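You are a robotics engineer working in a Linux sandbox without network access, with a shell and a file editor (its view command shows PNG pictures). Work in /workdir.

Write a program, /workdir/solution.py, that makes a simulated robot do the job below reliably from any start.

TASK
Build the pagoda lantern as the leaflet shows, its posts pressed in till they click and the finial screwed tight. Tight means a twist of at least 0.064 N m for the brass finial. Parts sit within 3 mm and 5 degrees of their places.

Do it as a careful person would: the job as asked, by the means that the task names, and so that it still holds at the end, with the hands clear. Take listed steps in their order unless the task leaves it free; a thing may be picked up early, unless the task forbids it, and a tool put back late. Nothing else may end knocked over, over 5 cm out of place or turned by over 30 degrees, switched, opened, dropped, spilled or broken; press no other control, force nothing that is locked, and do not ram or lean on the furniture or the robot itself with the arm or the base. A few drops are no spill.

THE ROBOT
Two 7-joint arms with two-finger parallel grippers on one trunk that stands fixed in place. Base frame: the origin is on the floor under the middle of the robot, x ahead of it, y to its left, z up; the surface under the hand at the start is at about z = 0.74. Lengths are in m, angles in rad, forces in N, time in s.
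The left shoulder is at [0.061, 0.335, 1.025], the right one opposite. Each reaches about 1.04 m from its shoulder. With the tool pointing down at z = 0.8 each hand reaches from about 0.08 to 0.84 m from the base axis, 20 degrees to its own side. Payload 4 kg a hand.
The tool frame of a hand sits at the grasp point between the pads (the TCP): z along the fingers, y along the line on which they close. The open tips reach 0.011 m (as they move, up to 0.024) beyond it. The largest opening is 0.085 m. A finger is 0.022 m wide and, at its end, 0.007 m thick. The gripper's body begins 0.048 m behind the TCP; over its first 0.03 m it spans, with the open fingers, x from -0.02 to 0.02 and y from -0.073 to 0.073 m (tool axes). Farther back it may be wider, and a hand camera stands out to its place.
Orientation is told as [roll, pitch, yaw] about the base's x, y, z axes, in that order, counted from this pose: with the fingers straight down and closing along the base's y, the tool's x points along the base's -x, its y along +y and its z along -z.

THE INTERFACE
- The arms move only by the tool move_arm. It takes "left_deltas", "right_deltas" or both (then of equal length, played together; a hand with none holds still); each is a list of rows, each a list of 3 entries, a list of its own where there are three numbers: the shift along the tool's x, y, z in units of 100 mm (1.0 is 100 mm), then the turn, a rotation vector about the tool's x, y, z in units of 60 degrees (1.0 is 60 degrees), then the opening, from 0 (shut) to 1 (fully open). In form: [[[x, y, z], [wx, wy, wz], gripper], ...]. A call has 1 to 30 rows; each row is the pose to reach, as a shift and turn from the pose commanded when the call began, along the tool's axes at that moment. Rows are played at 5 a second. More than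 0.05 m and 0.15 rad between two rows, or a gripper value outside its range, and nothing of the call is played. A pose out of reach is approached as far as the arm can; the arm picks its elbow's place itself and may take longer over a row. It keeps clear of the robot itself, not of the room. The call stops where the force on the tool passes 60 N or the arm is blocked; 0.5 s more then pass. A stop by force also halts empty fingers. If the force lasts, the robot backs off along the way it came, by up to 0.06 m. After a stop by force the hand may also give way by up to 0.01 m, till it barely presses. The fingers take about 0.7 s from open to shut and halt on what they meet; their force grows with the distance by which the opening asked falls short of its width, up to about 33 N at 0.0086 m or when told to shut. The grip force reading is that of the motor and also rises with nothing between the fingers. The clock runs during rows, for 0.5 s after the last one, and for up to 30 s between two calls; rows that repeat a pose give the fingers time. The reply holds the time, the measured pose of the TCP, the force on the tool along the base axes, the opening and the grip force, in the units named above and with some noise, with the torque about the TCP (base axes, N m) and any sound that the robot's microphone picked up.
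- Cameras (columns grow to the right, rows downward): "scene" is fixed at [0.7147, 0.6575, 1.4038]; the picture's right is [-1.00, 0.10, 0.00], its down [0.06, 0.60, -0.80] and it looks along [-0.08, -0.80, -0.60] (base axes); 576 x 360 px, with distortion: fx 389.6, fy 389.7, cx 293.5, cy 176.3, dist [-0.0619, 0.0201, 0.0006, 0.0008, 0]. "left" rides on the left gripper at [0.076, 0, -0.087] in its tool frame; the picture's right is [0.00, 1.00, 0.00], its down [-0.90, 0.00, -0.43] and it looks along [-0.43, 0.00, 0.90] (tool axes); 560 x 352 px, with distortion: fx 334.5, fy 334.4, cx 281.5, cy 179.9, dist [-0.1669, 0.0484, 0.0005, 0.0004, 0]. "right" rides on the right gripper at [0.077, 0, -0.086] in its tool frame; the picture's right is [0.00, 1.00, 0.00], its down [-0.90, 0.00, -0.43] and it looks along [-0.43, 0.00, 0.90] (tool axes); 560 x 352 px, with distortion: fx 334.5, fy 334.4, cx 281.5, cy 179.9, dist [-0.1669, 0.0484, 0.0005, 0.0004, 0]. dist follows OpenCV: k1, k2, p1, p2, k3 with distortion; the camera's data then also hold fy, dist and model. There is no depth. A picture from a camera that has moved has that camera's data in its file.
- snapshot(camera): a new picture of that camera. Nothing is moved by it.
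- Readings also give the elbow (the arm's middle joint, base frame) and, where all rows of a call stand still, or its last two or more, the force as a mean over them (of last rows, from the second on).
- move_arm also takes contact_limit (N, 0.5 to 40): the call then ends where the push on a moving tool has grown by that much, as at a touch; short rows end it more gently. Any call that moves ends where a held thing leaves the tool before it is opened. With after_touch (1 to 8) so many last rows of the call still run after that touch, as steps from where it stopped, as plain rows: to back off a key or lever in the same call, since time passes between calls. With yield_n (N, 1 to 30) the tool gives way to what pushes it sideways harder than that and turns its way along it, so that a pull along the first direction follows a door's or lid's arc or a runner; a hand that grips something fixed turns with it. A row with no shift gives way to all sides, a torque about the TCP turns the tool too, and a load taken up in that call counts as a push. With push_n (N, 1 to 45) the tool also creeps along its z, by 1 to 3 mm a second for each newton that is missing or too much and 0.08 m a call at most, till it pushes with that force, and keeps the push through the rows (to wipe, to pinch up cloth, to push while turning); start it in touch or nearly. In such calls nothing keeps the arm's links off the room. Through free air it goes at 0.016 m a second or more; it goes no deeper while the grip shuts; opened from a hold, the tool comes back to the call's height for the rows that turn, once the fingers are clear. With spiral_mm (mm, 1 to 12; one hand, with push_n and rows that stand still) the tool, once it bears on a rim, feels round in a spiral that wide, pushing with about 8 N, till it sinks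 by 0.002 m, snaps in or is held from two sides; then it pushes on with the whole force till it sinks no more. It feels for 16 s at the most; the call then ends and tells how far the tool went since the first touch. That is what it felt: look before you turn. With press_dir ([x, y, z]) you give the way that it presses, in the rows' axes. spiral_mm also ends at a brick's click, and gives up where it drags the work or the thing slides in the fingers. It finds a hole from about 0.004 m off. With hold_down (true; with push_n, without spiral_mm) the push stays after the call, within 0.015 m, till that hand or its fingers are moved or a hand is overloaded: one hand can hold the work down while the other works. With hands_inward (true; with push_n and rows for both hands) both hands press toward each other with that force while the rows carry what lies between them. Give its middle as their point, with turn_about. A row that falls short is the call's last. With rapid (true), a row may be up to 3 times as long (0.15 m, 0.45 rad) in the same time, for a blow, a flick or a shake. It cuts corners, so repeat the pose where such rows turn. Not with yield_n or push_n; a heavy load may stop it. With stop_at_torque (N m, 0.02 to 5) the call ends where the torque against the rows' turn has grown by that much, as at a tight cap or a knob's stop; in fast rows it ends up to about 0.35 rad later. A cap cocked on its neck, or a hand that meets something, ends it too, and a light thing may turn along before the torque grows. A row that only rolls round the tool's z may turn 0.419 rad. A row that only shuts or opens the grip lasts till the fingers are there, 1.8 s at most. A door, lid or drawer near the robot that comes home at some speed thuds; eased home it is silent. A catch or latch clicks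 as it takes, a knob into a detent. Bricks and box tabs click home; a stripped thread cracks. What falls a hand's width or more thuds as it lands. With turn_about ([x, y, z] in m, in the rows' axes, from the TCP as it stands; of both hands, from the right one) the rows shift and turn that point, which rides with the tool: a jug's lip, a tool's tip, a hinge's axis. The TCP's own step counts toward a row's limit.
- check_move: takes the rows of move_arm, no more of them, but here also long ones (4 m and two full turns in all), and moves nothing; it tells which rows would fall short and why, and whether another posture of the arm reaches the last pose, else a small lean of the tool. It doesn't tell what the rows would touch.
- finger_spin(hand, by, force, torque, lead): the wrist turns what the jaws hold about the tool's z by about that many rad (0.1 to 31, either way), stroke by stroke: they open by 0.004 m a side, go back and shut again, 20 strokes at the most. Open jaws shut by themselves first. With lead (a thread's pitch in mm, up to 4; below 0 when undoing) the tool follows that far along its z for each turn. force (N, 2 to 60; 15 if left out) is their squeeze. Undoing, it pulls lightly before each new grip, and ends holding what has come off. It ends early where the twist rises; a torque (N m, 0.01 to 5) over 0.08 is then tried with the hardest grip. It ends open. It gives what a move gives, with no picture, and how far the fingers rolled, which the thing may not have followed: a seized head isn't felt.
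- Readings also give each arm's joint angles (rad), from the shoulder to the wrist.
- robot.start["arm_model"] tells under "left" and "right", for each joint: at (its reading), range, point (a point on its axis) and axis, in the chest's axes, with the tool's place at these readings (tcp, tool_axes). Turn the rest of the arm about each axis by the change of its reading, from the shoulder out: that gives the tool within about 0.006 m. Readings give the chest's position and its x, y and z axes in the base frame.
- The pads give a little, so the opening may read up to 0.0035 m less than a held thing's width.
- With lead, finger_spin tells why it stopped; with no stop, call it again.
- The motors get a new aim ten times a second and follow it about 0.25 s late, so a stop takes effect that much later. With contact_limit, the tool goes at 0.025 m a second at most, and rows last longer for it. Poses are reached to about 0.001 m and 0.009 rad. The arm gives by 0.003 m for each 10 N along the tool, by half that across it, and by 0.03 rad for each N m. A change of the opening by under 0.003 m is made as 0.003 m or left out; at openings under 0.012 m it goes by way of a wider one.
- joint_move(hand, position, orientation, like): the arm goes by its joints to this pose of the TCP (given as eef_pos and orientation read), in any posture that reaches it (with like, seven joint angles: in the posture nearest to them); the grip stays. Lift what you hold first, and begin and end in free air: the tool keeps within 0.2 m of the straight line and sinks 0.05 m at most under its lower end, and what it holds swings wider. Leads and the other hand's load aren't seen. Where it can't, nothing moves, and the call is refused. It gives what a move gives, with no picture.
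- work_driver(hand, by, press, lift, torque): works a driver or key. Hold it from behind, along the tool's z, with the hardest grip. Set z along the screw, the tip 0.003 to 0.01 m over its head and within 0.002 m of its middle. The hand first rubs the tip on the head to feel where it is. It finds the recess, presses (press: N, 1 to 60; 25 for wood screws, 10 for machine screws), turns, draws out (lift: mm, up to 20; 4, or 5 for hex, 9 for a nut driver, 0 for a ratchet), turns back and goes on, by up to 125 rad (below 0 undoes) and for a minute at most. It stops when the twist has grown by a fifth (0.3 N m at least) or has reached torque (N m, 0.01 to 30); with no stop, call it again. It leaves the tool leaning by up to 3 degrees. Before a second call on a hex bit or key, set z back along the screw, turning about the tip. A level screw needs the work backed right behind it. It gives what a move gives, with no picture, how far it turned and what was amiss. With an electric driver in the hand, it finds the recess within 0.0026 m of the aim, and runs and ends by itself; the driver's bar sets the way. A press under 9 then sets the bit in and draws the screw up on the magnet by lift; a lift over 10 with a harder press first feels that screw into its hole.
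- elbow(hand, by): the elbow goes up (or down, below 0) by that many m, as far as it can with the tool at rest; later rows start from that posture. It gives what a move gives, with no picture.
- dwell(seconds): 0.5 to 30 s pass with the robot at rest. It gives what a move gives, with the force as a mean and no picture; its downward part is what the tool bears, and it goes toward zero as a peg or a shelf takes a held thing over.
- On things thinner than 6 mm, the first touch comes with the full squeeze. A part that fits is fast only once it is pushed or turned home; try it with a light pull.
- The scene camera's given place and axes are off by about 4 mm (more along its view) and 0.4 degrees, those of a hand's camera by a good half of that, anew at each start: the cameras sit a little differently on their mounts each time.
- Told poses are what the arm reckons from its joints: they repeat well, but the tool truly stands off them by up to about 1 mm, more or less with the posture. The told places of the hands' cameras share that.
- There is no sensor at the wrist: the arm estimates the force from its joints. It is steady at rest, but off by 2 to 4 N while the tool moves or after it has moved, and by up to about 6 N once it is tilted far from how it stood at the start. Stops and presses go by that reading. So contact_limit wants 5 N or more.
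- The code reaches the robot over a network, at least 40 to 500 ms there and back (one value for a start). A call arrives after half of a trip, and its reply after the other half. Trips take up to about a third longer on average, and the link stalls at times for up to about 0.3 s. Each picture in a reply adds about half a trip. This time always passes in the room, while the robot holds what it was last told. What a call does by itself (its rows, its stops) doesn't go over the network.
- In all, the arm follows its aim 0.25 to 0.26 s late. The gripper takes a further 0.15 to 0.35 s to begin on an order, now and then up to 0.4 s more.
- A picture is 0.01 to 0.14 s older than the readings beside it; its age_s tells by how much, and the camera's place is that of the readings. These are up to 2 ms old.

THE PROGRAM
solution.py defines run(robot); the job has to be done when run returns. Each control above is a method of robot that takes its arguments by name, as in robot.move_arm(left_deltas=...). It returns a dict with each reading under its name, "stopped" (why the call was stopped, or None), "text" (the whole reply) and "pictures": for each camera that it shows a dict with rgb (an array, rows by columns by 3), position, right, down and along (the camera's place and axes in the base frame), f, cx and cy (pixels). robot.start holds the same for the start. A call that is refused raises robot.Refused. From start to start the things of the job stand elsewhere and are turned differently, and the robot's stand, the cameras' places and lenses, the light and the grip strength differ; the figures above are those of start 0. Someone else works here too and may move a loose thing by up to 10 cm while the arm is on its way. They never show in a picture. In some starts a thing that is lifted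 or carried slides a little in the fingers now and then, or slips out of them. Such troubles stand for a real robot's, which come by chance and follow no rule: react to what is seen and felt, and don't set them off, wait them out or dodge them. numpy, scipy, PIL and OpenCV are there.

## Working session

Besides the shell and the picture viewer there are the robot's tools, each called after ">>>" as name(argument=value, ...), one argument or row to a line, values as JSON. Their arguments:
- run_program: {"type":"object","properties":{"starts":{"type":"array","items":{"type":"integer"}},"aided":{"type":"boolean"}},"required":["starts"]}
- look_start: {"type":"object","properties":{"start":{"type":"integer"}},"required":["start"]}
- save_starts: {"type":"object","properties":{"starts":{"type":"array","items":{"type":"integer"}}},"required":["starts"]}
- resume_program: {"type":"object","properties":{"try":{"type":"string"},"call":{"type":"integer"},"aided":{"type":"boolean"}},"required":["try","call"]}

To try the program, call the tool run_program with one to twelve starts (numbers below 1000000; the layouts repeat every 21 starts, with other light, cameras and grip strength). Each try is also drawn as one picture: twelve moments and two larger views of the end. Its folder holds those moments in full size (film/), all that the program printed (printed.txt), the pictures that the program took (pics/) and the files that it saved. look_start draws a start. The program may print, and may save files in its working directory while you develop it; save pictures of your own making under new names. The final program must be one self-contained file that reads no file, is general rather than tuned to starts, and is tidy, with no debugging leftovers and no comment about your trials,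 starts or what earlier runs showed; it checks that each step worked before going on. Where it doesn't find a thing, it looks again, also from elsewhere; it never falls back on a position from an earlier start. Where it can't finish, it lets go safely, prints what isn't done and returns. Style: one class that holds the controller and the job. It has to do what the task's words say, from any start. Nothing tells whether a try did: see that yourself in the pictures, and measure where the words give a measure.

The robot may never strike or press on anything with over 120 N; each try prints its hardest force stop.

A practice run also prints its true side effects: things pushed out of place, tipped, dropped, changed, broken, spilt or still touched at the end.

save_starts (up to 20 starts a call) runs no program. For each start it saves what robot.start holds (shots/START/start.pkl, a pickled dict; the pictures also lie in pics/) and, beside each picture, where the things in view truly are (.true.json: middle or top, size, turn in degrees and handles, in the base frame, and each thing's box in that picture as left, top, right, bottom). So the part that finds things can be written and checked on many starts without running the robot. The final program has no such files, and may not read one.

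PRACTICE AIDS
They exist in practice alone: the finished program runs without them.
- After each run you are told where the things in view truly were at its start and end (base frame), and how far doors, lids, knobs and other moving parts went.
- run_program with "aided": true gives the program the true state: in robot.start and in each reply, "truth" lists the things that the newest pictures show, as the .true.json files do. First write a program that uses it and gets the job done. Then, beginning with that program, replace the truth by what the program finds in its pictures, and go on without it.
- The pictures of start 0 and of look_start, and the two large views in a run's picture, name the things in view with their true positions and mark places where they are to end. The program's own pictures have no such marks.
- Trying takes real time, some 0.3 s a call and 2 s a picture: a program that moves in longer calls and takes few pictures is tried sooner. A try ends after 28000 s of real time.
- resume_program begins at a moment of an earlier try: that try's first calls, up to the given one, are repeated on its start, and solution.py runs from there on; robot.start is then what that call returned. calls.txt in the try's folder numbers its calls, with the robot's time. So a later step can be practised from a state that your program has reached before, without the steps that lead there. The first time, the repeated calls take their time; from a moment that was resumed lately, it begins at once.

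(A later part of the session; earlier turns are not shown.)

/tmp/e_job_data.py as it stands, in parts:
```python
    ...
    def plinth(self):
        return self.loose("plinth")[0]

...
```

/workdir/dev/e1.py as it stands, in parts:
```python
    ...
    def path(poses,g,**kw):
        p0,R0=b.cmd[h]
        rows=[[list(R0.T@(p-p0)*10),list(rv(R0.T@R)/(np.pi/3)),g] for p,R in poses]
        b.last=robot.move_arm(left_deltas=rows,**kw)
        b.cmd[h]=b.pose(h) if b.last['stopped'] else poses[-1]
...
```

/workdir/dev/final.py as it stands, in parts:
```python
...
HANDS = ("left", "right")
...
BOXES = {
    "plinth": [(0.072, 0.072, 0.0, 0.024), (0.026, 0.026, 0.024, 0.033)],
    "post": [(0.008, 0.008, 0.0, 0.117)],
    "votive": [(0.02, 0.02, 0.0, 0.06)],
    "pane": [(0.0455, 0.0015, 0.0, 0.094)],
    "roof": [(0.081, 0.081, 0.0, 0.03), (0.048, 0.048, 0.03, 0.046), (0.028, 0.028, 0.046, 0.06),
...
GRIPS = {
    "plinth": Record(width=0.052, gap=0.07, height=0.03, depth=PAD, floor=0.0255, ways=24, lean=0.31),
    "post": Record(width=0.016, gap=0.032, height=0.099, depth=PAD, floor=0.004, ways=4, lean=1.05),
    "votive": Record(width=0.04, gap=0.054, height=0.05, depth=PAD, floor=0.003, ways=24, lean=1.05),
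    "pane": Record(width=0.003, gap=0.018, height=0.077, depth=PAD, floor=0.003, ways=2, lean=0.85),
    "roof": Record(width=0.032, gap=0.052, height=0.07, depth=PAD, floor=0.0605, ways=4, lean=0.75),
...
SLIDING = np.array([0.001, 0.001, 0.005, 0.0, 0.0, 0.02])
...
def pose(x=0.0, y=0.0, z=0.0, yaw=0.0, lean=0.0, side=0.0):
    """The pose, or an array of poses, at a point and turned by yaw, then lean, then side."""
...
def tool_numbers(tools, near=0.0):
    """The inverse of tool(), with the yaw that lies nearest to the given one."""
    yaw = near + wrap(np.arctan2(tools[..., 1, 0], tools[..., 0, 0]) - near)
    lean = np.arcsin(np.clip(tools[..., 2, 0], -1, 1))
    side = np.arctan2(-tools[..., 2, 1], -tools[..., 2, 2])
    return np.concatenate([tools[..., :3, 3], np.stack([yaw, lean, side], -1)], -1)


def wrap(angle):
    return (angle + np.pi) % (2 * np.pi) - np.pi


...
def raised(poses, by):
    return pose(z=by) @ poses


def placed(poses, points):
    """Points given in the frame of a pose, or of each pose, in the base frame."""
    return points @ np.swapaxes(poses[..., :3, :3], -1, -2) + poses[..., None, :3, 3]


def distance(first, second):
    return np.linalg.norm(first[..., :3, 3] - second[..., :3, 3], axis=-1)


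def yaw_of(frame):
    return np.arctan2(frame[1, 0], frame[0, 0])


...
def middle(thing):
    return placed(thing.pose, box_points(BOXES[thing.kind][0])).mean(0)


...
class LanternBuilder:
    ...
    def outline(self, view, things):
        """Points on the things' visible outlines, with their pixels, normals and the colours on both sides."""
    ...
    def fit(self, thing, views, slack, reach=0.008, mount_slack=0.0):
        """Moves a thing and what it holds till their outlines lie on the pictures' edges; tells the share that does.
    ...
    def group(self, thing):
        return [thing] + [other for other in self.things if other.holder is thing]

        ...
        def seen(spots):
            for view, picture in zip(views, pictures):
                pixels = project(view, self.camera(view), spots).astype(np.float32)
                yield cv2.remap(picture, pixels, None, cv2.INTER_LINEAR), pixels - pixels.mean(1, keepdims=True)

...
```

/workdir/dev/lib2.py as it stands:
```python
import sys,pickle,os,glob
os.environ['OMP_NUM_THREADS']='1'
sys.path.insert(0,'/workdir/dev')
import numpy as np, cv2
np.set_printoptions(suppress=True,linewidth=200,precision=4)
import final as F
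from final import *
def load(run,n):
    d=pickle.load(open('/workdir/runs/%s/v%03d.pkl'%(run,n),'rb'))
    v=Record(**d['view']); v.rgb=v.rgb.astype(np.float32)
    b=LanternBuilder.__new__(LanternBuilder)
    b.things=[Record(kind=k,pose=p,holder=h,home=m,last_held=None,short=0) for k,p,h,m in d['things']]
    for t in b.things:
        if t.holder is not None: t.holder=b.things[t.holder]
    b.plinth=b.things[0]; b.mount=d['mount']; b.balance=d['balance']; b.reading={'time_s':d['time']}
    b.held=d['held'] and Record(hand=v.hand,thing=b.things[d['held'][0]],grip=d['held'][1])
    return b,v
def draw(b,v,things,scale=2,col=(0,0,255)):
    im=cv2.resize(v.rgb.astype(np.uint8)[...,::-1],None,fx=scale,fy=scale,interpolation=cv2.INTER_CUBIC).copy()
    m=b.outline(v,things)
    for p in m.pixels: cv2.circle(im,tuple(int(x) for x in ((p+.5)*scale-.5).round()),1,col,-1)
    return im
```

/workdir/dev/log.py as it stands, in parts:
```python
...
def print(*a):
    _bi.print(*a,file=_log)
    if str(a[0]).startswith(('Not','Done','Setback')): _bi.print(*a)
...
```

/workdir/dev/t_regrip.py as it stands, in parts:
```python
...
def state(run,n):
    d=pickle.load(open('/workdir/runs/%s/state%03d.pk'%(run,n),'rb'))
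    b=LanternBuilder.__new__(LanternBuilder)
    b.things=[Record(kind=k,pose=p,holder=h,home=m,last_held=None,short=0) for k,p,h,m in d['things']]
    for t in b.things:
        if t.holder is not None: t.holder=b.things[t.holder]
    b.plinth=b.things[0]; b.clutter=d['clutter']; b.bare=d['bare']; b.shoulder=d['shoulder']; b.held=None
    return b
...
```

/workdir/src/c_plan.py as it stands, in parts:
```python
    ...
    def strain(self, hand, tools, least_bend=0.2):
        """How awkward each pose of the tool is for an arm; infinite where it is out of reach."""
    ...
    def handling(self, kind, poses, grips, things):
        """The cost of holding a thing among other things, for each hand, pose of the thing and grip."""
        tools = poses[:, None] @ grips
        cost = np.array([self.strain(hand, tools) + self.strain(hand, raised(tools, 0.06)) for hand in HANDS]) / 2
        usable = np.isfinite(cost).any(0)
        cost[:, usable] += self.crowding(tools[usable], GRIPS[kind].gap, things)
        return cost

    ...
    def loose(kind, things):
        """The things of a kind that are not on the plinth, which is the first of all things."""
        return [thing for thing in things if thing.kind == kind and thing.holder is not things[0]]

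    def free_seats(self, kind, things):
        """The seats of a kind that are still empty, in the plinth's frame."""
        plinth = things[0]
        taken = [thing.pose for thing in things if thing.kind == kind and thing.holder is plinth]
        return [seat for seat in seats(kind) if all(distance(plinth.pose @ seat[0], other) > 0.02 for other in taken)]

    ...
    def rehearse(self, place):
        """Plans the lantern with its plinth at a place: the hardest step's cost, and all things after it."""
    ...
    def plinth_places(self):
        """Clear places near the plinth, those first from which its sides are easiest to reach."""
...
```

```bash
cd /workdir; grep -n "" runs/026_start54/log.txt | awk -F: '{t=$2+0; if (t>455 && t<562) print}' | cut -c1-260 | cut -d: -f2-; awk '$2>520 && $2<562' runs/026_start54/q.txt | cut -d' ' -f1,2,10-
```

```text
 462.4 descend short 0.5 off [-0.  -0.2]
 462.4 lower pane short 0.5 [0.602, 0.011, 0.854, -1.486, 0.106, -0.003]
 465.6   fit v52 plinth q 0.79 d [0.1 0.1 0. ] err [1.2 0.1 0.5] tilt 0
 465.6   fit v52 pane q 0.98 d [ 0.1 -0.2 -0. ] err [ 0.5  0.8 -0. ] tilt 0
 470.2   fit v53 pane block q 0.96 d [0.2 0.2 0. ] err [1.2 0.  0. ] tilt 0
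 470.2   fit v53 pane q 0.90 d [-0.7  0.   0. ] err [0.4 0.3 0. ] tilt 0
 476.2   fit v54 pane q 1.00 d [ 0.5 -0.1 -0. ] err [0.8 0.  0.3] tilt 0
 476.2 take pane left True cost 0.2 [0.631, 0.207, 0.836, -0.125, 0.2, -0.0] op 0.0033 cpu 46
 480.4   fit v55 plinth q 0.79 d [-0.2 -0.   0. ] err [1.1 0.1 0.5] tilt 0
 489.9 descend short 0.8 off [ 0.7 -0.3]
 489.9 lower pane short 0.8 [0.654, -0.036, 0.854, 0.084, 0.199, 0.004]
 493.3   fit v56 plinth q 0.78 d [0.1 0.1 0. ] err [1.2 0.2 0.5] tilt 0
 493.3   fit v56 pane q 0.97 d [ 0.7  0.1 -0. ] err [ 1.   0.5 -0. ] tilt 0
 498.7   fit v57 pane block q 0.97 d [ 0.  -0.1  0. ] err [ 1.2 -0.1  0. ] tilt 0
 498.7   fit v57 pane q 0.87 d [-0.5  0.2  0. ] err [0.1 0.5 0. ] tilt 0
 504.6   fit v58 pane q 1.00 d [0.1 0.4 0. ] err [ 0.1  0.7 -0.1] tilt 0
 504.6 take pane left True cost 0.1 [0.644, 0.306, 0.836, -0.126, 0.2, -0.0] op 0.0033 cpu 48
 508.8   fit v59 plinth q 0.73 d [-0.1 -0.3  0. ] err [ 1.1 -0.   0.5] tilt 0
 515.7 descend short 59.4 off [-0.3  3.5]
 517.2 descend short 53.0 off [0.7 5.9]
 518.9 descend short 45.5 off [2.6 8.8]
 518.9 lower pane short 45.5 [0.648, 0.07, 0.899, 0.076, 0.199, 0.023]
 521.7   fit v60 plinth q 0.73 d [-0.1 -0.6  0. ] err [1.  0.4 0.5] tilt 0
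 529.9 descend short 57.6 off [-0.3  2.9]
 531.3 descend short 53.2 off [0.5 4.3]
 533.0 descend short 43.8 off [1.3 8.8]
 533.0 lower pane short 43.8 [0.647, 0.07, 0.898, 0.086, 0.197, 0.014]
 535.5   fit v61 plinth q 0.70 d [-0.1 -0.4 -0. ] err [ 0.9 -0.   0.5] tilt 0
 544.9 descend short 56.9 off [-0.5  3. ]
 546.5 descend short 51.2 off [1.2 4.6]
 548.0 descend short 46.6 off [1.5 7. ]
 548.0 lower pane short 46.6 [0.647, 0.069, 0.9, 0.086, 0.199, 0.007]
 550.5   fit v62 plinth q 0.74 d [ 0.2 -0.1  0. ] err [ 1.1 -0.2  0.5] tilt 0
 557.8 descend short 53.2 off [0.3 3.8]
 559.2 call move_arm ['heard: thud']
left 521.7 0.6454 0.0638 0.9822 0.0816 0.201 -0.003 0.0036 1.2 -0.7 0.3
left 521.7 0.6454 0.0638 0.9822 0.0816 0.201 -0.003 0.0036 1.2 -0.7 0.3
left 523.3 0.6448 0.0629 0.9719 0.0816 0.199 -0.003 0.0036 1.2 -1.3 0.9
left 524.4 0.646 0.0629 0.9728 0.0816 0.199 -0.003 0.0036 1.1 -1.1 1.2
left 525.5 0.6448 0.0632 0.9727 0.0816 0.201 -0.003 0.0036 0.8 -0.9 1.3
left 529.9 0.6451 0.0652 0.9114 0.0786 0.199 0.007 0.0036 -0.3 2.4 0.8
left 531.3 0.6462 0.0667 0.907 0.0836 0.196 0.007 0.0036 -0.5 1.0 1.1
left 533.0 0.647 0.0705 0.8976 0.0856 0.197 0.014 0.0036 -0.2 -0.1 0.6
left 535.5 0.6454 0.0624 0.9837 0.0906 0.202 0.002 0.0036 0.5 0.4 0.8
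left 535.5 0.6454 0.0624 0.9837 0.0906 0.202 0.002 0.0036 0.5 0.4 0.8
left 537.3 0.6449 0.0621 0.9732 0.0826 0.201 -0.003 0.0036 0.5 -1.4 0.3
left 538.4 0.6453 0.0626 0.9729 0.0836 0.197 -0.005 0.0036 0.4 -0.8 0.3
left 539.5 0.6457 0.0636 0.9729 0.0836 0.197 -0.005 0.0036 0.4 -0.8 -0.2
left 540.6 0.6457 0.0636 0.9728 0.0836 0.197 -0.005 0.0036 0.3 -0.7 -0.1
left 544.9 0.6449 0.0655 0.9107 0.0816 0.197 0.003 0.0036 0.4 1.3 1.3
left 546.5 0.6464 0.0669 0.905 0.0836 0.199 0.005 0.0036 0.1 0.8 0.5
left 548.0 0.6467 0.0691 0.9004 0.0856 0.199 0.007 0.0036 1.0 3.0 1.5
left 550.5 0.6454 0.0605 0.9821 0.0876 0.196 -0.004 0.0036 0.4 0.0 -0.4
left 550.5 0.6454 0.0605 0.9821 0.0876 0.196 -0.004 0.0036 0.4 0.0 -0.4
left 552.2 0.6452 0.062 0.9731 0.0876 0.196 -0.004 0.0036 -0.2 -0.8 -0.3
left 553.3 0.6455 0.0629 0.9726 0.0876 0.196 -0.004 0.0036 0.4 -0.9 -0.2
left 557.8 0.6462 0.0661 0.9069 0.0856 0.195 0.002 0.0036 1.7 1.7 0.2
left 559.2 0.6472 0.0665 0.9046 0.0876 0.197 0.005 0.0 1.1 -0.3 0.5
```

```bash
cd /workdir; grep -n "" runs/026_start65/log.txt | awk -F: '{t=$2+0; if (t>610 && t<760) print}' | cut -c1-260 | cut -d: -f2- | head -40; awk '$2>625 && $2<655' runs/026_start65/q.txt | cut -d' ' -f1,2,10-
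```

```text
 623.9 call move_arm ['the right tool went since the first touch: [0.0042, 0.0036, 0.0002]']
 623.9 push 8 F [-5.8, 0.8, 6.5]
 623.9 lower finial short 2.5 [0.66, -0.019, 0.975, 0.437, 0.208, 0.005]
 625.6   fit v71 finial q 0.49 d [-1.3 -0.6 -1.5] err [ 1.  -0.6 -0.2] tilt 1
 625.6   fit v71 plinth q 0.70 d [-4.  -8.6  0. ] err [ -5.  -11.1   0.5] tilt 0
 625.6   fit v71 roof q 0.70 d [-0.  0. -0.] err [ -5.1  -3.1 -18.5] tilt 1
 632.5 descend short 11.3 off [-0.2  0.6]
 648.9 call move_arm ['the right tool went since the first touch: [0.0072, 0.0094, -0.0102]', 'stopped in row 3 (right hand): it sank and bears again, or is held from two sides; the commanded pose is now t']
 648.9 push 8 F [-2.1, -1.7, -1.0]
 648.9 lower finial short 0.8 [0.658, -0.021, 0.974, 0.343, 0.201, 0.002]
 653.9   fit v72 plinth q 0.31 d [2.4 6.  0. ] err [-2.6 -5.1  0.5] tilt 0
 689.1   fit v80 plinth q 0.83 d [ 6.1 10.2  0. ] err [ 1.1 -0.8  0.5] tilt 0
 689.1   fit v80 post block q 0.93 d [-0.5 -0.2  0. ] err [ 1.4 -0.2 -0. ] tilt 0
 689.1   fit v80 pane block q 0.96 d [0.5 0.4 0. ] err [ 1.2 -0.1  0. ] tilt 0
 689.1 map_table cpu 61
 705.1   fit v81 plinth q 0.91 d [0.2 0.1 0. ] err [ 1.3 -0.7  0.5] tilt 0
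 705.1   fit v81 finial q 0.92 d [-0.6 -0.2 -0. ] err [ 0.7  0.1 -0. ] tilt 0
 753.5 call move_arm ['stopped in row 4 (right hand): the torque grew by the amount asked; the commanded pose is now the measured one']
right 625.6 0.6582 -0.0268 0.9937 0.4326 0.199 -0.003 0.0265 0.1 -3.3 -3.1
right 625.6 0.6582 -0.0268 0.9937 0.4326 0.199 -0.003 0.0265 0.1 -3.3 -3.1
right 627.6 0.6522 -0.0333 0.9882 0.3976 0.205 0.003 0.0265 1.9 -2.4 -2.3
right 628.7 0.6513 -0.0307 0.989 0.3976 0.205 0.003 0.0265 1.9 -2.2 -2.7
right 629.9 0.6511 -0.0313 0.9906 0.3976 0.206 0.003 0.0265 -0.1 -2.4 -3.5
right 631.0 0.6507 -0.03 0.9904 0.3976 0.204 0.002 0.0265 0.0 -2.5 -3.7
right 632.5 0.6506 -0.0302 0.9847 0.3996 0.206 0.002 0.0265 -1.1 -2.0 -0.8
right 648.9 0.6577 -0.0209 0.9742 0.3426 0.201 0.002 0.0265 -2.1 -1.7 -1.0
right 650.9 0.6577 -0.0209 0.9742 0.3426 0.203 0.002 0.0441 -2.0 -2.6 0.4
right 652.2 0.6579 -0.0216 1.0198 0.3426 0.203 0.002 0.0441 0.1 -1.8 0.2
right 653.9 0.6523 -0.031 1.0243 0.4726 0.052 0.002 0.0441 1.3 -2.0 -0.1
right 653.9 0.6523 -0.031 1.0243 0.4726 0.052 0.002 0.0441 1.3 -2.0 -0.1
```

```bash
cd /workdir/dev; python3 - <<'EOF'
from lib2 import *
ims=[]
for n in (55,59,60,62):
    b,v=load('026_start54',n)
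    ims.append(draw(b,v,[b.held.thing,b.plinth],1))
    print(n,[ (x['name'],x['centre'],x.get('tilt'),x.get('turn')) for x in v.truth if 'pane' in x['name'] and x['centre'][2]>0.85], middle(b.held.thing).round(4))
cv2.imwrite('/workdir/view/p54.png',np.vstack([np.hstack(ims[:2]),np.hstack(ims[2:])]))
EOF
```

```text
55 [('fretwork pane', [0.656, -0.036, 0.94], 0, None)] [ 0.6567 -0.0362  0.9405]
59 [('fretwork pane', [0.644, 0.075, 0.916], 14, None)] [0.6474 0.0639 0.9403]
60 [('fretwork pane', [0.644, 0.074, 0.914], 13, None)] [0.648  0.0639 0.9394]
62 [('fretwork pane', [0.642, 0.076, 0.915], 20, None)] [0.6477 0.0605 0.9394]
```

View /workdir/view/p54.png

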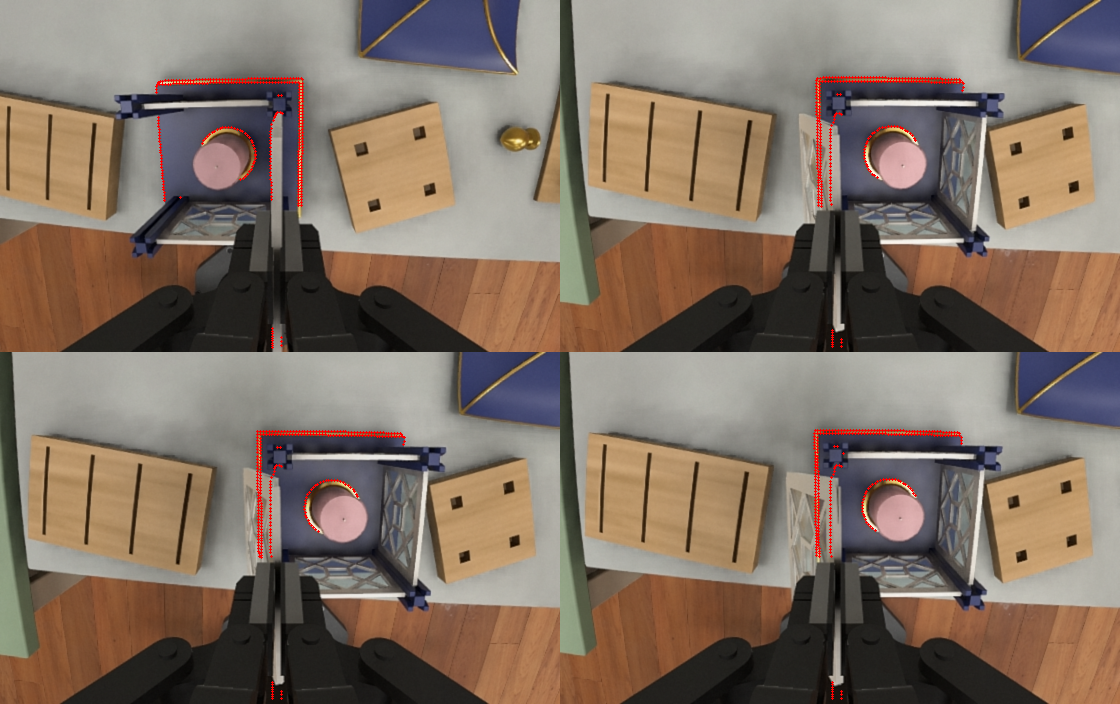

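```bash
cd /workdir/dev; cat > t_slides.py <<'EOF'
from lib2 import *
N={'plinth':'lantern plinth','post':'grooved post','pane':'fretwork pane','votive':'pink votive','roof':'pagoda roof','finial':'brass finial'}
import collections
tot=collections.Counter()
for run in sorted(glob.glob('/workdir/runs/02[0356]_*')):
    run=os.path.basename(run); prev=None
    for f in sorted(glob.glob('/workdir/runs/%s/v*.pkl'%run)):
        n=int(f[-7:-4]); d=pickle.load(open(f,'rb'))
        if not d['held']: prev=None; continue
        k,p,_,_=d['things'][d['held'][0]]
        c=placed(p,np.array([[0,0,BOXES[k][-1][3]/2]]))[0]
        ts=[x for x in d['view']['truth'] if x['name']==N[k]]
        if not ts: continue
        x=min(ts,key=lambda x:np.linalg.norm(c-x['centre'])); e=(np.array(x['centre'])-c)*1e3
        if prev==d['held'][0]:
            tot[k]+=1
            if np.linalg.norm(e)>3.0 or (x['tilt']>2 and p[2,2]>.99): print(run,n,k,e.round(1),'tilt',x['tilt'],'op',d['view']['opening'])
        prev=d['held'][0]
print(tot)
EOF
python3 t_slides.py
```

```text
020_start10 21 post [ 0.5 -0.7 -4.4] tilt 1 op 0.016
020_start10 27 post [-0.5 -0.6 -3.2] tilt 0 op 0.016
020_start11 62 roof [ 0.6 -0.6 -5.6] tilt 0 op 0.0319
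020_start13 51 pane [ 0.6 -0.  -6.1] tilt 0 op 0.0032
020_start8 44 post [ 1.1 -0.8 -7.8] tilt 1 op 0.0159
023_start15 45 pane [ 0.3 -0.2 -6. ] tilt 0 op 0.0032
023_start16 87 roof [ 0.3  0.1 -7.6] tilt 0 op 0.0319
023_start39 45 pane [ 2.1  1.4 -4.1] tilt 0 op 0.0032
023_start39 79 pane [-5.3 -0.1 -0.3] tilt 0 op 0.0032
023_start40 22 post [ 0.3 -0.2 -4.4] tilt 0 op 0.0161
025_start45 40 post [ 3.2 -0.5 -0.9] tilt 3 op 0.0159
025_start45 41 post [ 2.3 -1.2 -0.2] tilt 3 op 0.0159
025_start46 74 pane [ 0.7  1.  -2.9] tilt 1 op 0.0032
025_start46 92 pane [-22.7  -5.1 -26.2] tilt 29 op 0.0032
026_start54 19 post [-0.7 -0.5 -3. ] tilt 0 op 0.0158
026_start54 59 pane [ -3.4  11.1 -24.3] tilt 14 op 0.0036
026_start54 60 pane [ -4.   10.1 -25.4] tilt 13 op 0.0036
026_start54 61 pane [ -5.1  12.4 -24.9] tilt 16 op 0.0036
026_start54 62 pane [ -5.7  15.5 -24.4] tilt 20 op 0.0036
026_start55 24 post [ 0.1  0.1 -3.1] tilt 0 op 0.0159
026_start60 56 pane [ 1.3 -0.4 -4.1] tilt 0 op 0.0032
026_start61 58 roof [-1.3 -0.7 -4. ] tilt 1 op 0.032
026_start61 59 roof [-0.5 -0.7 -3.9] tilt 1 op 0.032
Counter({'post': 181, 'pane': 158, 'votive': 39, 'roof': 36, 'finial': 35})
```

```bash
cd /workdir/dev; cat > t_hang.py <<'EOF'
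from lib2 import *
import time
def truth(v,t):
    c=middle(t); return min([x for x in v.truth if x['name']=='fretwork pane'],key=lambda x:np.linalg.norm(c-x['centre']))
if __name__=='__main__':
  ims=[]
  for run,n in [('026_start54',55),('026_start60',56),('023_start15',45),('020_start13',51),('023_start39',45),('026_start54',59),('026_start54',60),('026_start54',62),('025_start46',92)]:
    b,v=load(run,n); t=b.held.thing; p0=t.pose.copy(); x=truth(v,t)
    q=b.fit(t,[v],SLIDING,0.008)
    print(run,n,'plain q %.2f'%q,((middle(t)-x['centre'])*1e3).round(1),'tilt',x['tilt'],'marks',len(b.outline(v,[t]).points))
    res=[]; t0=time.time()
    for s in (0,.012,.025):
      for a in (-.4,-.2,0,.2,.4):
        for sd in (-.25,-.12,0,.12,.25) if s>.02 else (0,):
            t.pose=p0@pose(z=0.068,lean=a,side=sd)@pose(z=-0.068-s)
            q=b.fit(t,[v],np.array([.002,.002,.004,.05,.05,.02]),0.008); res.append((q,t.pose,len(b.outline(v,[t]).points)))
    res.sort(key=lambda r:-r[0])
    for q,p,m in res[:3]:
        t.pose=p; print('    q %.2f'%q,m,((middle(t)-x['centre'])*1e3).round(1),'tilt %.0f'%np.degrees(np.arccos(p[2,2])),'%.1fs'%(time.time()-t0))
    t.pose=res[0][1]; ims.append(draw(b,v,[t],2)[100:,380:760])
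  cv2.imwrite('/workdir/view/hang.png',np.hstack([ims[i] for i in (1,5,7,8)]))
EOF
python3 t_hang.py
```

```text
026_start54 55 plain q 1.00 [ 0.8 -0.2  0.7] tilt 0 marks 42
    q 1.00 42 [ 1.  -0.2  2.1] tilt 0 2.9s
    q 1.00 45 [ 0.4 -0.1 -8.2] tilt 0 2.9s
    q 0.94 32 [  1.3   2.9 -25.9] tilt 4 2.9s
026_start60 56 plain q 1.00 [-0.9  0.5  0.5] tilt 0 marks 73
    q 1.00 72 [-0.9  0.4  0.4] tilt 0 2.7s
    q 1.00 73 [-0.8  0.4  0.4] tilt 0 2.7s
    q 1.00 72 [-0.8  0.4  0.3] tilt 0 2.7s
023_start15 45 plain q 1.00 [0.9 0.4 1.4] tilt 0 marks 57
    q 1.00 57 [0.9 0.4 1.4] tilt 0 2.7s
    q 1.00 57 [0.9 0.4 1.4] tilt 0 2.7s
    q 0.98 44 [-22.9  -1.9 -18.5] tilt 17 2.7s
020_start13 51 plain q 0.94 [-0.6 -0.6 -0.2] tilt 0 marks 36
    q 0.97 66 [-0.7 -1.5  5. ] tilt 1 3.3s
    q 0.97 36 [-0.4 -0.2 -5. ] tilt 0 3.3s
    q 0.97 36 [ -0.1  -0.1 -10.3] tilt 1 3.3s
023_start39 45 plain q 0.69 [-2.3 -1.4 -1.9] tilt 0 marks 51
    q 0.94 36 [ -1.5  -2.8 -23.6] tilt 1 2.6s
    q 0.94 36 [ -1.5  -2.8 -23.5] tilt 1 2.6s
    q 0.82 77 [  2.7   4.4 -14.6] tilt 9 2.6s
026_start54 59 plain q 0.38 [  2.8 -11.7  33.2] tilt 14 marks 43
    q 0.89 75 [ 1.4 -0.1  0.5] tilt 14 2.5s
    q 0.75 43 [-0.5 -8.8 40.9] tilt 10 2.5s
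    q 0.74 41 [-5.7 -8.8 -8.1] tilt 10 2.5s
026_start54 60 plain q 0.38 [  0.8 -11.   34.7] tilt 13 marks 38
    q 0.88 74 [ 1.4 -0.2  1.3] tilt 13 2.7s
    q 0.75 67 [ 0.4 -3.2 -0.6] tilt 9 2.7s
    q 0.73 55 [-10.4  -8.6  11.3] tilt 21 2.7s
026_start54 62 plain q 0.38 [  3.9 -15.4  30.4] tilt 20 marks 38
    q 0.82 60 [  0.2 -12.2  -4. ] tilt 6 2.5s
    q 0.76 40 [ -2.9 -15.1  -5.9] tilt 10 2.5s
    q 0.75 83 [ 1.  -2.1 -0.1] tilt 17 2.5s
025_start46 92 plain q 0.52 [25.4  7.8 42.5] tilt 29 marks 49
    q 0.80 74 [25.  10.1 26.1] tilt 32 2.6s
    q 0.75 58 [18.9  8.  11.9] tilt 19 2.6s
    q 0.66 64 [11.6  4.2  0.2] tilt 8 2.6s
```

View /workdir/view/hang.png

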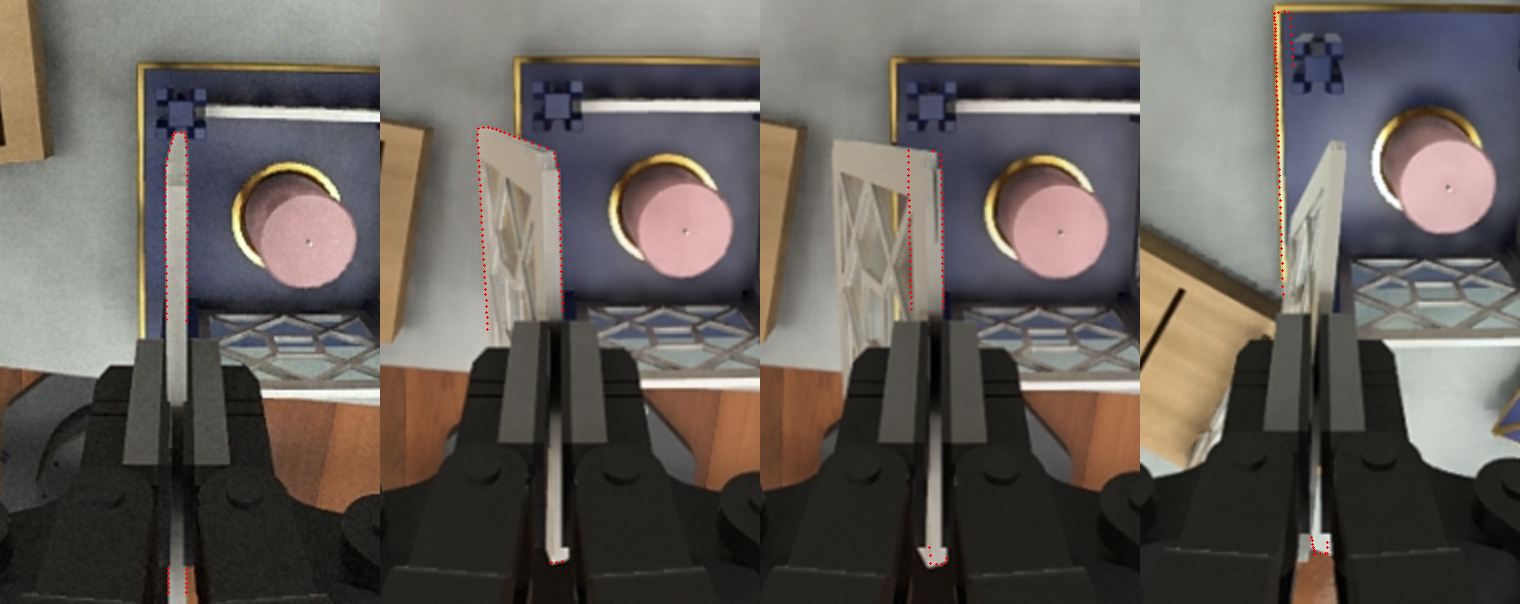

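```bash
cd /workdir; grep -E "bring_plinth|take plinth|lower post|fit v[0-9]+ plinth" runs/026_start56/log.txt | cut -c1-130 | sed -n 4,30p; cd dev; python3 - <<'EOF'
from t_regrip import *
for n in (32,79):
    b=state('026_start56',n)
    print(n,b.plinth.pose[:3,3],yaw_of(b.plinth.pose))
b=state('026_start56',79)
part=b.loose('pane',b.things)[0]; others=[o for o in b.things if o is not part]
seat=b.free_seats('pane',b.things)[0]; goals=b.plinth.pose@seat
grips=b.grips('pane',part.pose)
tk=b.handling('pane',part.pose[None],grips,others); pt=b.handling('pane',goals,grips,others)
for g in range(len(grips)):
  for j in range(2):
    T=goals[j]@grips[g]
    st=[float(b.strain(h,T)) for h in HANDS]+[float(b.strain(h,raised(T,.06))) for h in HANDS]
    if np.isfinite(st).any(): print(g,j,tool_numbers(T).round(2),np.round(st,1),'put',pt[:,j,g].round(1),'take',tk[:,0,g].round(1))
print(b.shoulder)
EOF
```

```text
 131.5   fit v24 plinth q 0.83 d [-0.2  0.1  0. ] err [-0.2  0.1  0.5] tilt 0
 180.1   fit v32 plinth q 0.91 d [ 0.3 -0.2  0. ] err [ 0.1 -0.1  0.5] tilt 0
 195.6   fit v33 plinth q 0.95 d [0.4 0.3 0. ] err [0.5 0.2 0.5] tilt 0
 201.8   fit v34 plinth q 0.88 d [ 0.9  0.9 -0. ] err [1.5 0.6 0.4] tilt 0
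 201.8 take plinth left True cost 0.0 [0.721, 0.077, 0.788, -0.624, 0.2, 0.0] op 0.0519 cpu 48
 208.5   fit v35 plinth q 0.91 d [ 6.1 -1.   0. ] err [1.2 0.4 0.5] tilt 0
 212.7   fit v36 plinth q 0.96 d [-0.4  0.1  0. ] err [0.7 0.5 0.5] tilt 0
 218.5   fit v37 plinth q 0.81 d [ 0.7  1.3 -0. ] err [1.3 0.8 1.2] tilt 0
 218.5 take plinth left True cost 0.0 [0.713, 0.083, 0.788, -0.46, 0.2, 0.0] op 0.0519 cpu 51
 225.0   fit v38 plinth q 0.91 d [ 0.1  0.6 -0. ] err [1.3 1.  0.5] tilt 0
 229.1   fit v39 plinth q 0.96 d [ 0.2 -0.1 -0. ] err [1.4 0.9 0.5] tilt 0
 235.1   fit v40 plinth q 0.76 d [ 0.3  1.5 -0. ] err [1.1 1.4 1.5] tilt 0
 235.1 take plinth left True cost 0.0 [0.714, 0.084, 0.788, -0.408, 0.2, 0.0] op 0.0519 cpu 54
 241.3   fit v41 plinth q 0.92 d [0.3 1.3 0. ] err [1.5 1.3 0.5] tilt 0
 241.3 bring_plinth_into_reach [0.716 0.084 0.74 ] 1.73 cpu 55
 259.5   fit v44 plinth q 0.87 d [-1.1 -0.3  0. ] err [0.5 1.  0.5] tilt 0
 281.6 lower post short -3.8 [0.765, 0.036, 0.861, 0.184, 0.415, 0.012]
 311.9   fit v47 plinth q 0.81 d [ 0.4 -2.1  0. ] err [0.9 0.9 0.5] tilt 0
 318.4 lower post short -0.9 [0.753, 0.139, 0.864, 0.208, 0.197, -0.005]
 347.5   fit v50 plinth q 0.97 d [ 0.6 -0.5  0. ] err [1.5 0.4 0.5] tilt 0
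 354.4 lower post short 1.8 [0.656, 0.12, 0.865, 0.198, 0.295, 0.016]
 387.9   fit v53 plinth q 0.94 d [-1.7 -1.6  0. ] err [-0.2 -1.2  0.5] tilt 0
 395.7 lower post short -0.4 [0.672, 0.023, 0.865, 0.166, 0.197, 0.0]
 448.4   fit v58 plinth q 0.81 d [ 1.4  1.4 -0. ] err [0.2 1.3 0.5] tilt 0
 456.8   fit v59 plinth q 0.79 d [ 0.2 -0.1  0. ] err [0.4 1.2 0.5] tilt 0
 471.9   fit v62 plinth q 0.89 d [-0.4  0.5  0. ] err [0.  1.7 0.5] tilt 0
 496.4   fit v63 plinth q 0.89 d [ 0.1 -0.6  0. ] err [0.2 1.1 0.5] tilt 0
32 [0.7221 0.0759 0.74  ] 1.4689209651323232
79 [0.7147 0.0814 0.74  ] 1.7383822053500053
0 1 [ 0.76  0.1   0.85  1.74 -0.6  -0.  ] [3.3 inf 3.4 inf] put [4.4 inf] take [inf inf]
1 0 [ 0.76  0.1   0.85  1.74 -0.6  -0.  ] [3.3 inf 3.4 inf] put [4.4 inf] take [inf inf]
2 1 [ 0.76  0.1   0.85  1.74 -0.5  -0.  ] [2.8 inf 3.1 inf] put [ 4. inf] take [inf inf]
3 0 [ 0.76  0.1   0.85  1.74 -0.5  -0.  ] [2.8 inf 3.1 inf] put [ 4. inf] take [inf inf]
4 1 [ 0.76  0.09  0.85  1.74 -0.4  -0.  ] [2.6 inf 3.1 inf] put [3.8 inf] take [inf inf]
5 0 [ 0.76  0.09  0.85  1.74 -0.4  -0.  ] [2.6 inf 3.1 inf] put [3.8 inf] take [1.8 inf]
6 1 [ 0.76  0.09  0.85  1.74 -0.3  -0.  ] [2.7 inf inf inf] put [inf inf] take [inf inf]
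7 0 [ 0.76  0.09  0.85  1.74 -0.3  -0.  ] [2.7 inf inf inf] put [inf inf] take [ 1. inf]
18 0 [ 0.76  0.09  0.85 -1.4   0.3  -0.  ] [1.3 inf inf inf] put [inf inf] take [inf inf]
19 1 [ 0.76  0.09  0.85 -1.4   0.3  -0.  ] [1.3 inf inf inf] put [inf inf] take [0.5 inf]
20 0 [ 0.76  0.09  0.85 -1.4   0.4  -0.  ] [1.  inf 1.4 inf] put [2.2 inf] take [inf inf]
21 1 [ 0.76  0.09  0.85 -1.4   0.4  -0.  ] [1.  inf 1.4 inf] put [2.2 inf] take [1.4 inf]
22 0 [ 0.76  0.1   0.85 -1.4   0.5  -0.  ] [1.  inf 1.2 inf] put [2.1 inf] take [inf inf]
23 1 [ 0.76  0.1   0.85 -1.4   0.5   0.  ] [1.  inf 1.2 inf] put [2.1 inf] take [inf inf]
24 0 [ 0.76  0.1   0.85 -1.4   0.6  -0.  ] [1.3 inf 1.4 inf] put [2.3 inf] take [inf inf]
25 1 [ 0.76  0.1   0.85 -1.4   0.6   0.  ] [1.3 inf 1.4 inf] put [2.3 inf] take [inf inf]
26 0 [ 0.76  0.1   0.85 -1.4   0.7  -0.  ] [1.8 inf 1.8 inf] put [inf inf] take [inf inf]
27 1 [ 0.76  0.1   0.85 -1.4   0.7  -0.  ] [1.8 inf 1.8 inf] put [inf inf] take [inf inf]
28 0 [ 0.76  0.1   0.85 -1.4   0.8  -0.  ] [2.4 inf 2.3 inf] put [inf inf] take [inf inf]
29 1 [ 0.76  0.1   0.85 -1.4   0.8  -0.  ] [2.4 inf 2.3 inf] put [inf inf] take [inf inf]
{'left': array([0.0577, 0.3348, 1.0248]), 'right': array([ 0.0598, -0.3354,  1.0248])}
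```

```bash
cd /workdir/dev; cat > t_reach.py <<'EOF'
from t_regrip import *
def first_state(run):
    for f in sorted(glob.glob('/workdir/runs/%s/state*.pk'%run)):
        b=state(run,int(f[-6:-3]))
        if len(b.group(b.plinth))==1: yield b
def choose(b):
    c=b.rehearse(b.plinth.pose)[0]
    if c<4.5: return 'stay %.1f'%c
    for i,place in enumerate(b.plinth_places()[:25]):
        plan=b.plan([b.plinth],place[None],b.things)
        if plan:
            c2=b.rehearse(place)[0]
            if c2<4: return '#%d %2.0fmm %5.2f %.1f'%(i,distance(place,b.plinth.pose)*1e3,wrap(yaw_of(place)-yaw_of(b.plinth.pose)),c2)
    return 'NONE %.1f'%c
if __name__=='__main__':
  runs=sorted([os.path.basename(r) for r in glob.glob('/workdir/runs/02[36]_*')+glob.glob('/workdir/runs/024_*')+glob.glob('/workdir/runs/025_start5*')],key=lambda r:int(r.split('start')[1])%21)
  part=int(sys.argv[1]); seen=set()
  for run in runs:
    L=int(run.split('start')[1])%21
    if L in seen or L%2!=part: continue
    seen.add(L)
    b=next(first_state(run)); out=[]
    for h,reach in ((0.077,0.724),(0.077,0.714),(0.06,0.724),(0.06,0.714)):
        GRIPS['pane'].height=h; F.REACH=reach; out.append('%-22s'%choose(b))
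    print('%2d'%L,run,*out,flush=True)
EOF
(python3 t_reach.py 0 > /tmp/r0.txt & python3 t_reach.py 1 > /tmp/r1.txt; wait); sort -n /tmp/r0.txt /tmp/r1.txt
```

```text
 0 026_start63 stay 2.8               stay 4.5               #0 30mm -0.15 3.0      #0 30mm -0.15 3.6     
 1 026_start64 stay 0.5               stay 0.5               stay 1.5               stay 2.5              
 2 026_start65 stay 2.3               stay 3.7               #0 15mm  0.00 3.7      #0 15mm  0.00 3.7     
 3 026_start66 stay 0.4               stay 0.4               stay 1.4               stay 2.5              
 4 024_start46 #6 15mm  0.45 2.7      NONE inf               NONE inf               NONE inf              
 5 024_start47 stay 4.3               #0  0mm  0.45 0.8      #0  0mm  0.45 3.7      #0  0mm  0.45 3.7     
 6 024_start48 stay 0.5               stay 0.5               stay 1.5               stay 1.5              
 7 024_start49 stay 1.2               stay 3.2               stay 4.3               #0  0mm  0.30 2.4     
 8 025_start50 #0  0mm -0.30 1.0      #0  0mm -0.30 3.6      #1 15mm -0.30 3.6      #2 30mm -0.30 3.5     
 9 025_start51 stay 0.5               stay 0.5               stay 2.4               stay 2.4              
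10 025_start52 stay 0.5               stay 0.5               stay 2.5               stay 2.5              
11 025_start53 stay 0.7               stay 2.4               stay 2.6               stay 3.8              
12 026_start54 stay 0.8               stay 2.7               stay 3.9               stay 3.9              
13 026_start55 stay 0.5               stay 0.5               stay 1.5               stay 1.5              
14 023_start14 #0 15mm  0.45 1.9      #0 15mm  0.45 1.9      #16 30mm  0.45 4.0     #16 30mm  0.45 4.0    
15 026_start57 stay 1.2               stay 3.3               stay 2.7               stay 4.3              
16 026_start58 stay 0.5               stay 0.5               stay 1.5               stay 1.5              
17 023_start38 stay 0.9               stay 1.1               stay 3.8               #0  0mm -0.15 3.6     
18 023_start39 stay 0.5               stay 0.5               stay 2.4               stay 2.5              
19 026_start61 #0 30mm  0.45 0.6      #0 30mm  0.45 0.6      #1 30mm  0.45 2.4      #1 30mm  0.45 3.7     
```

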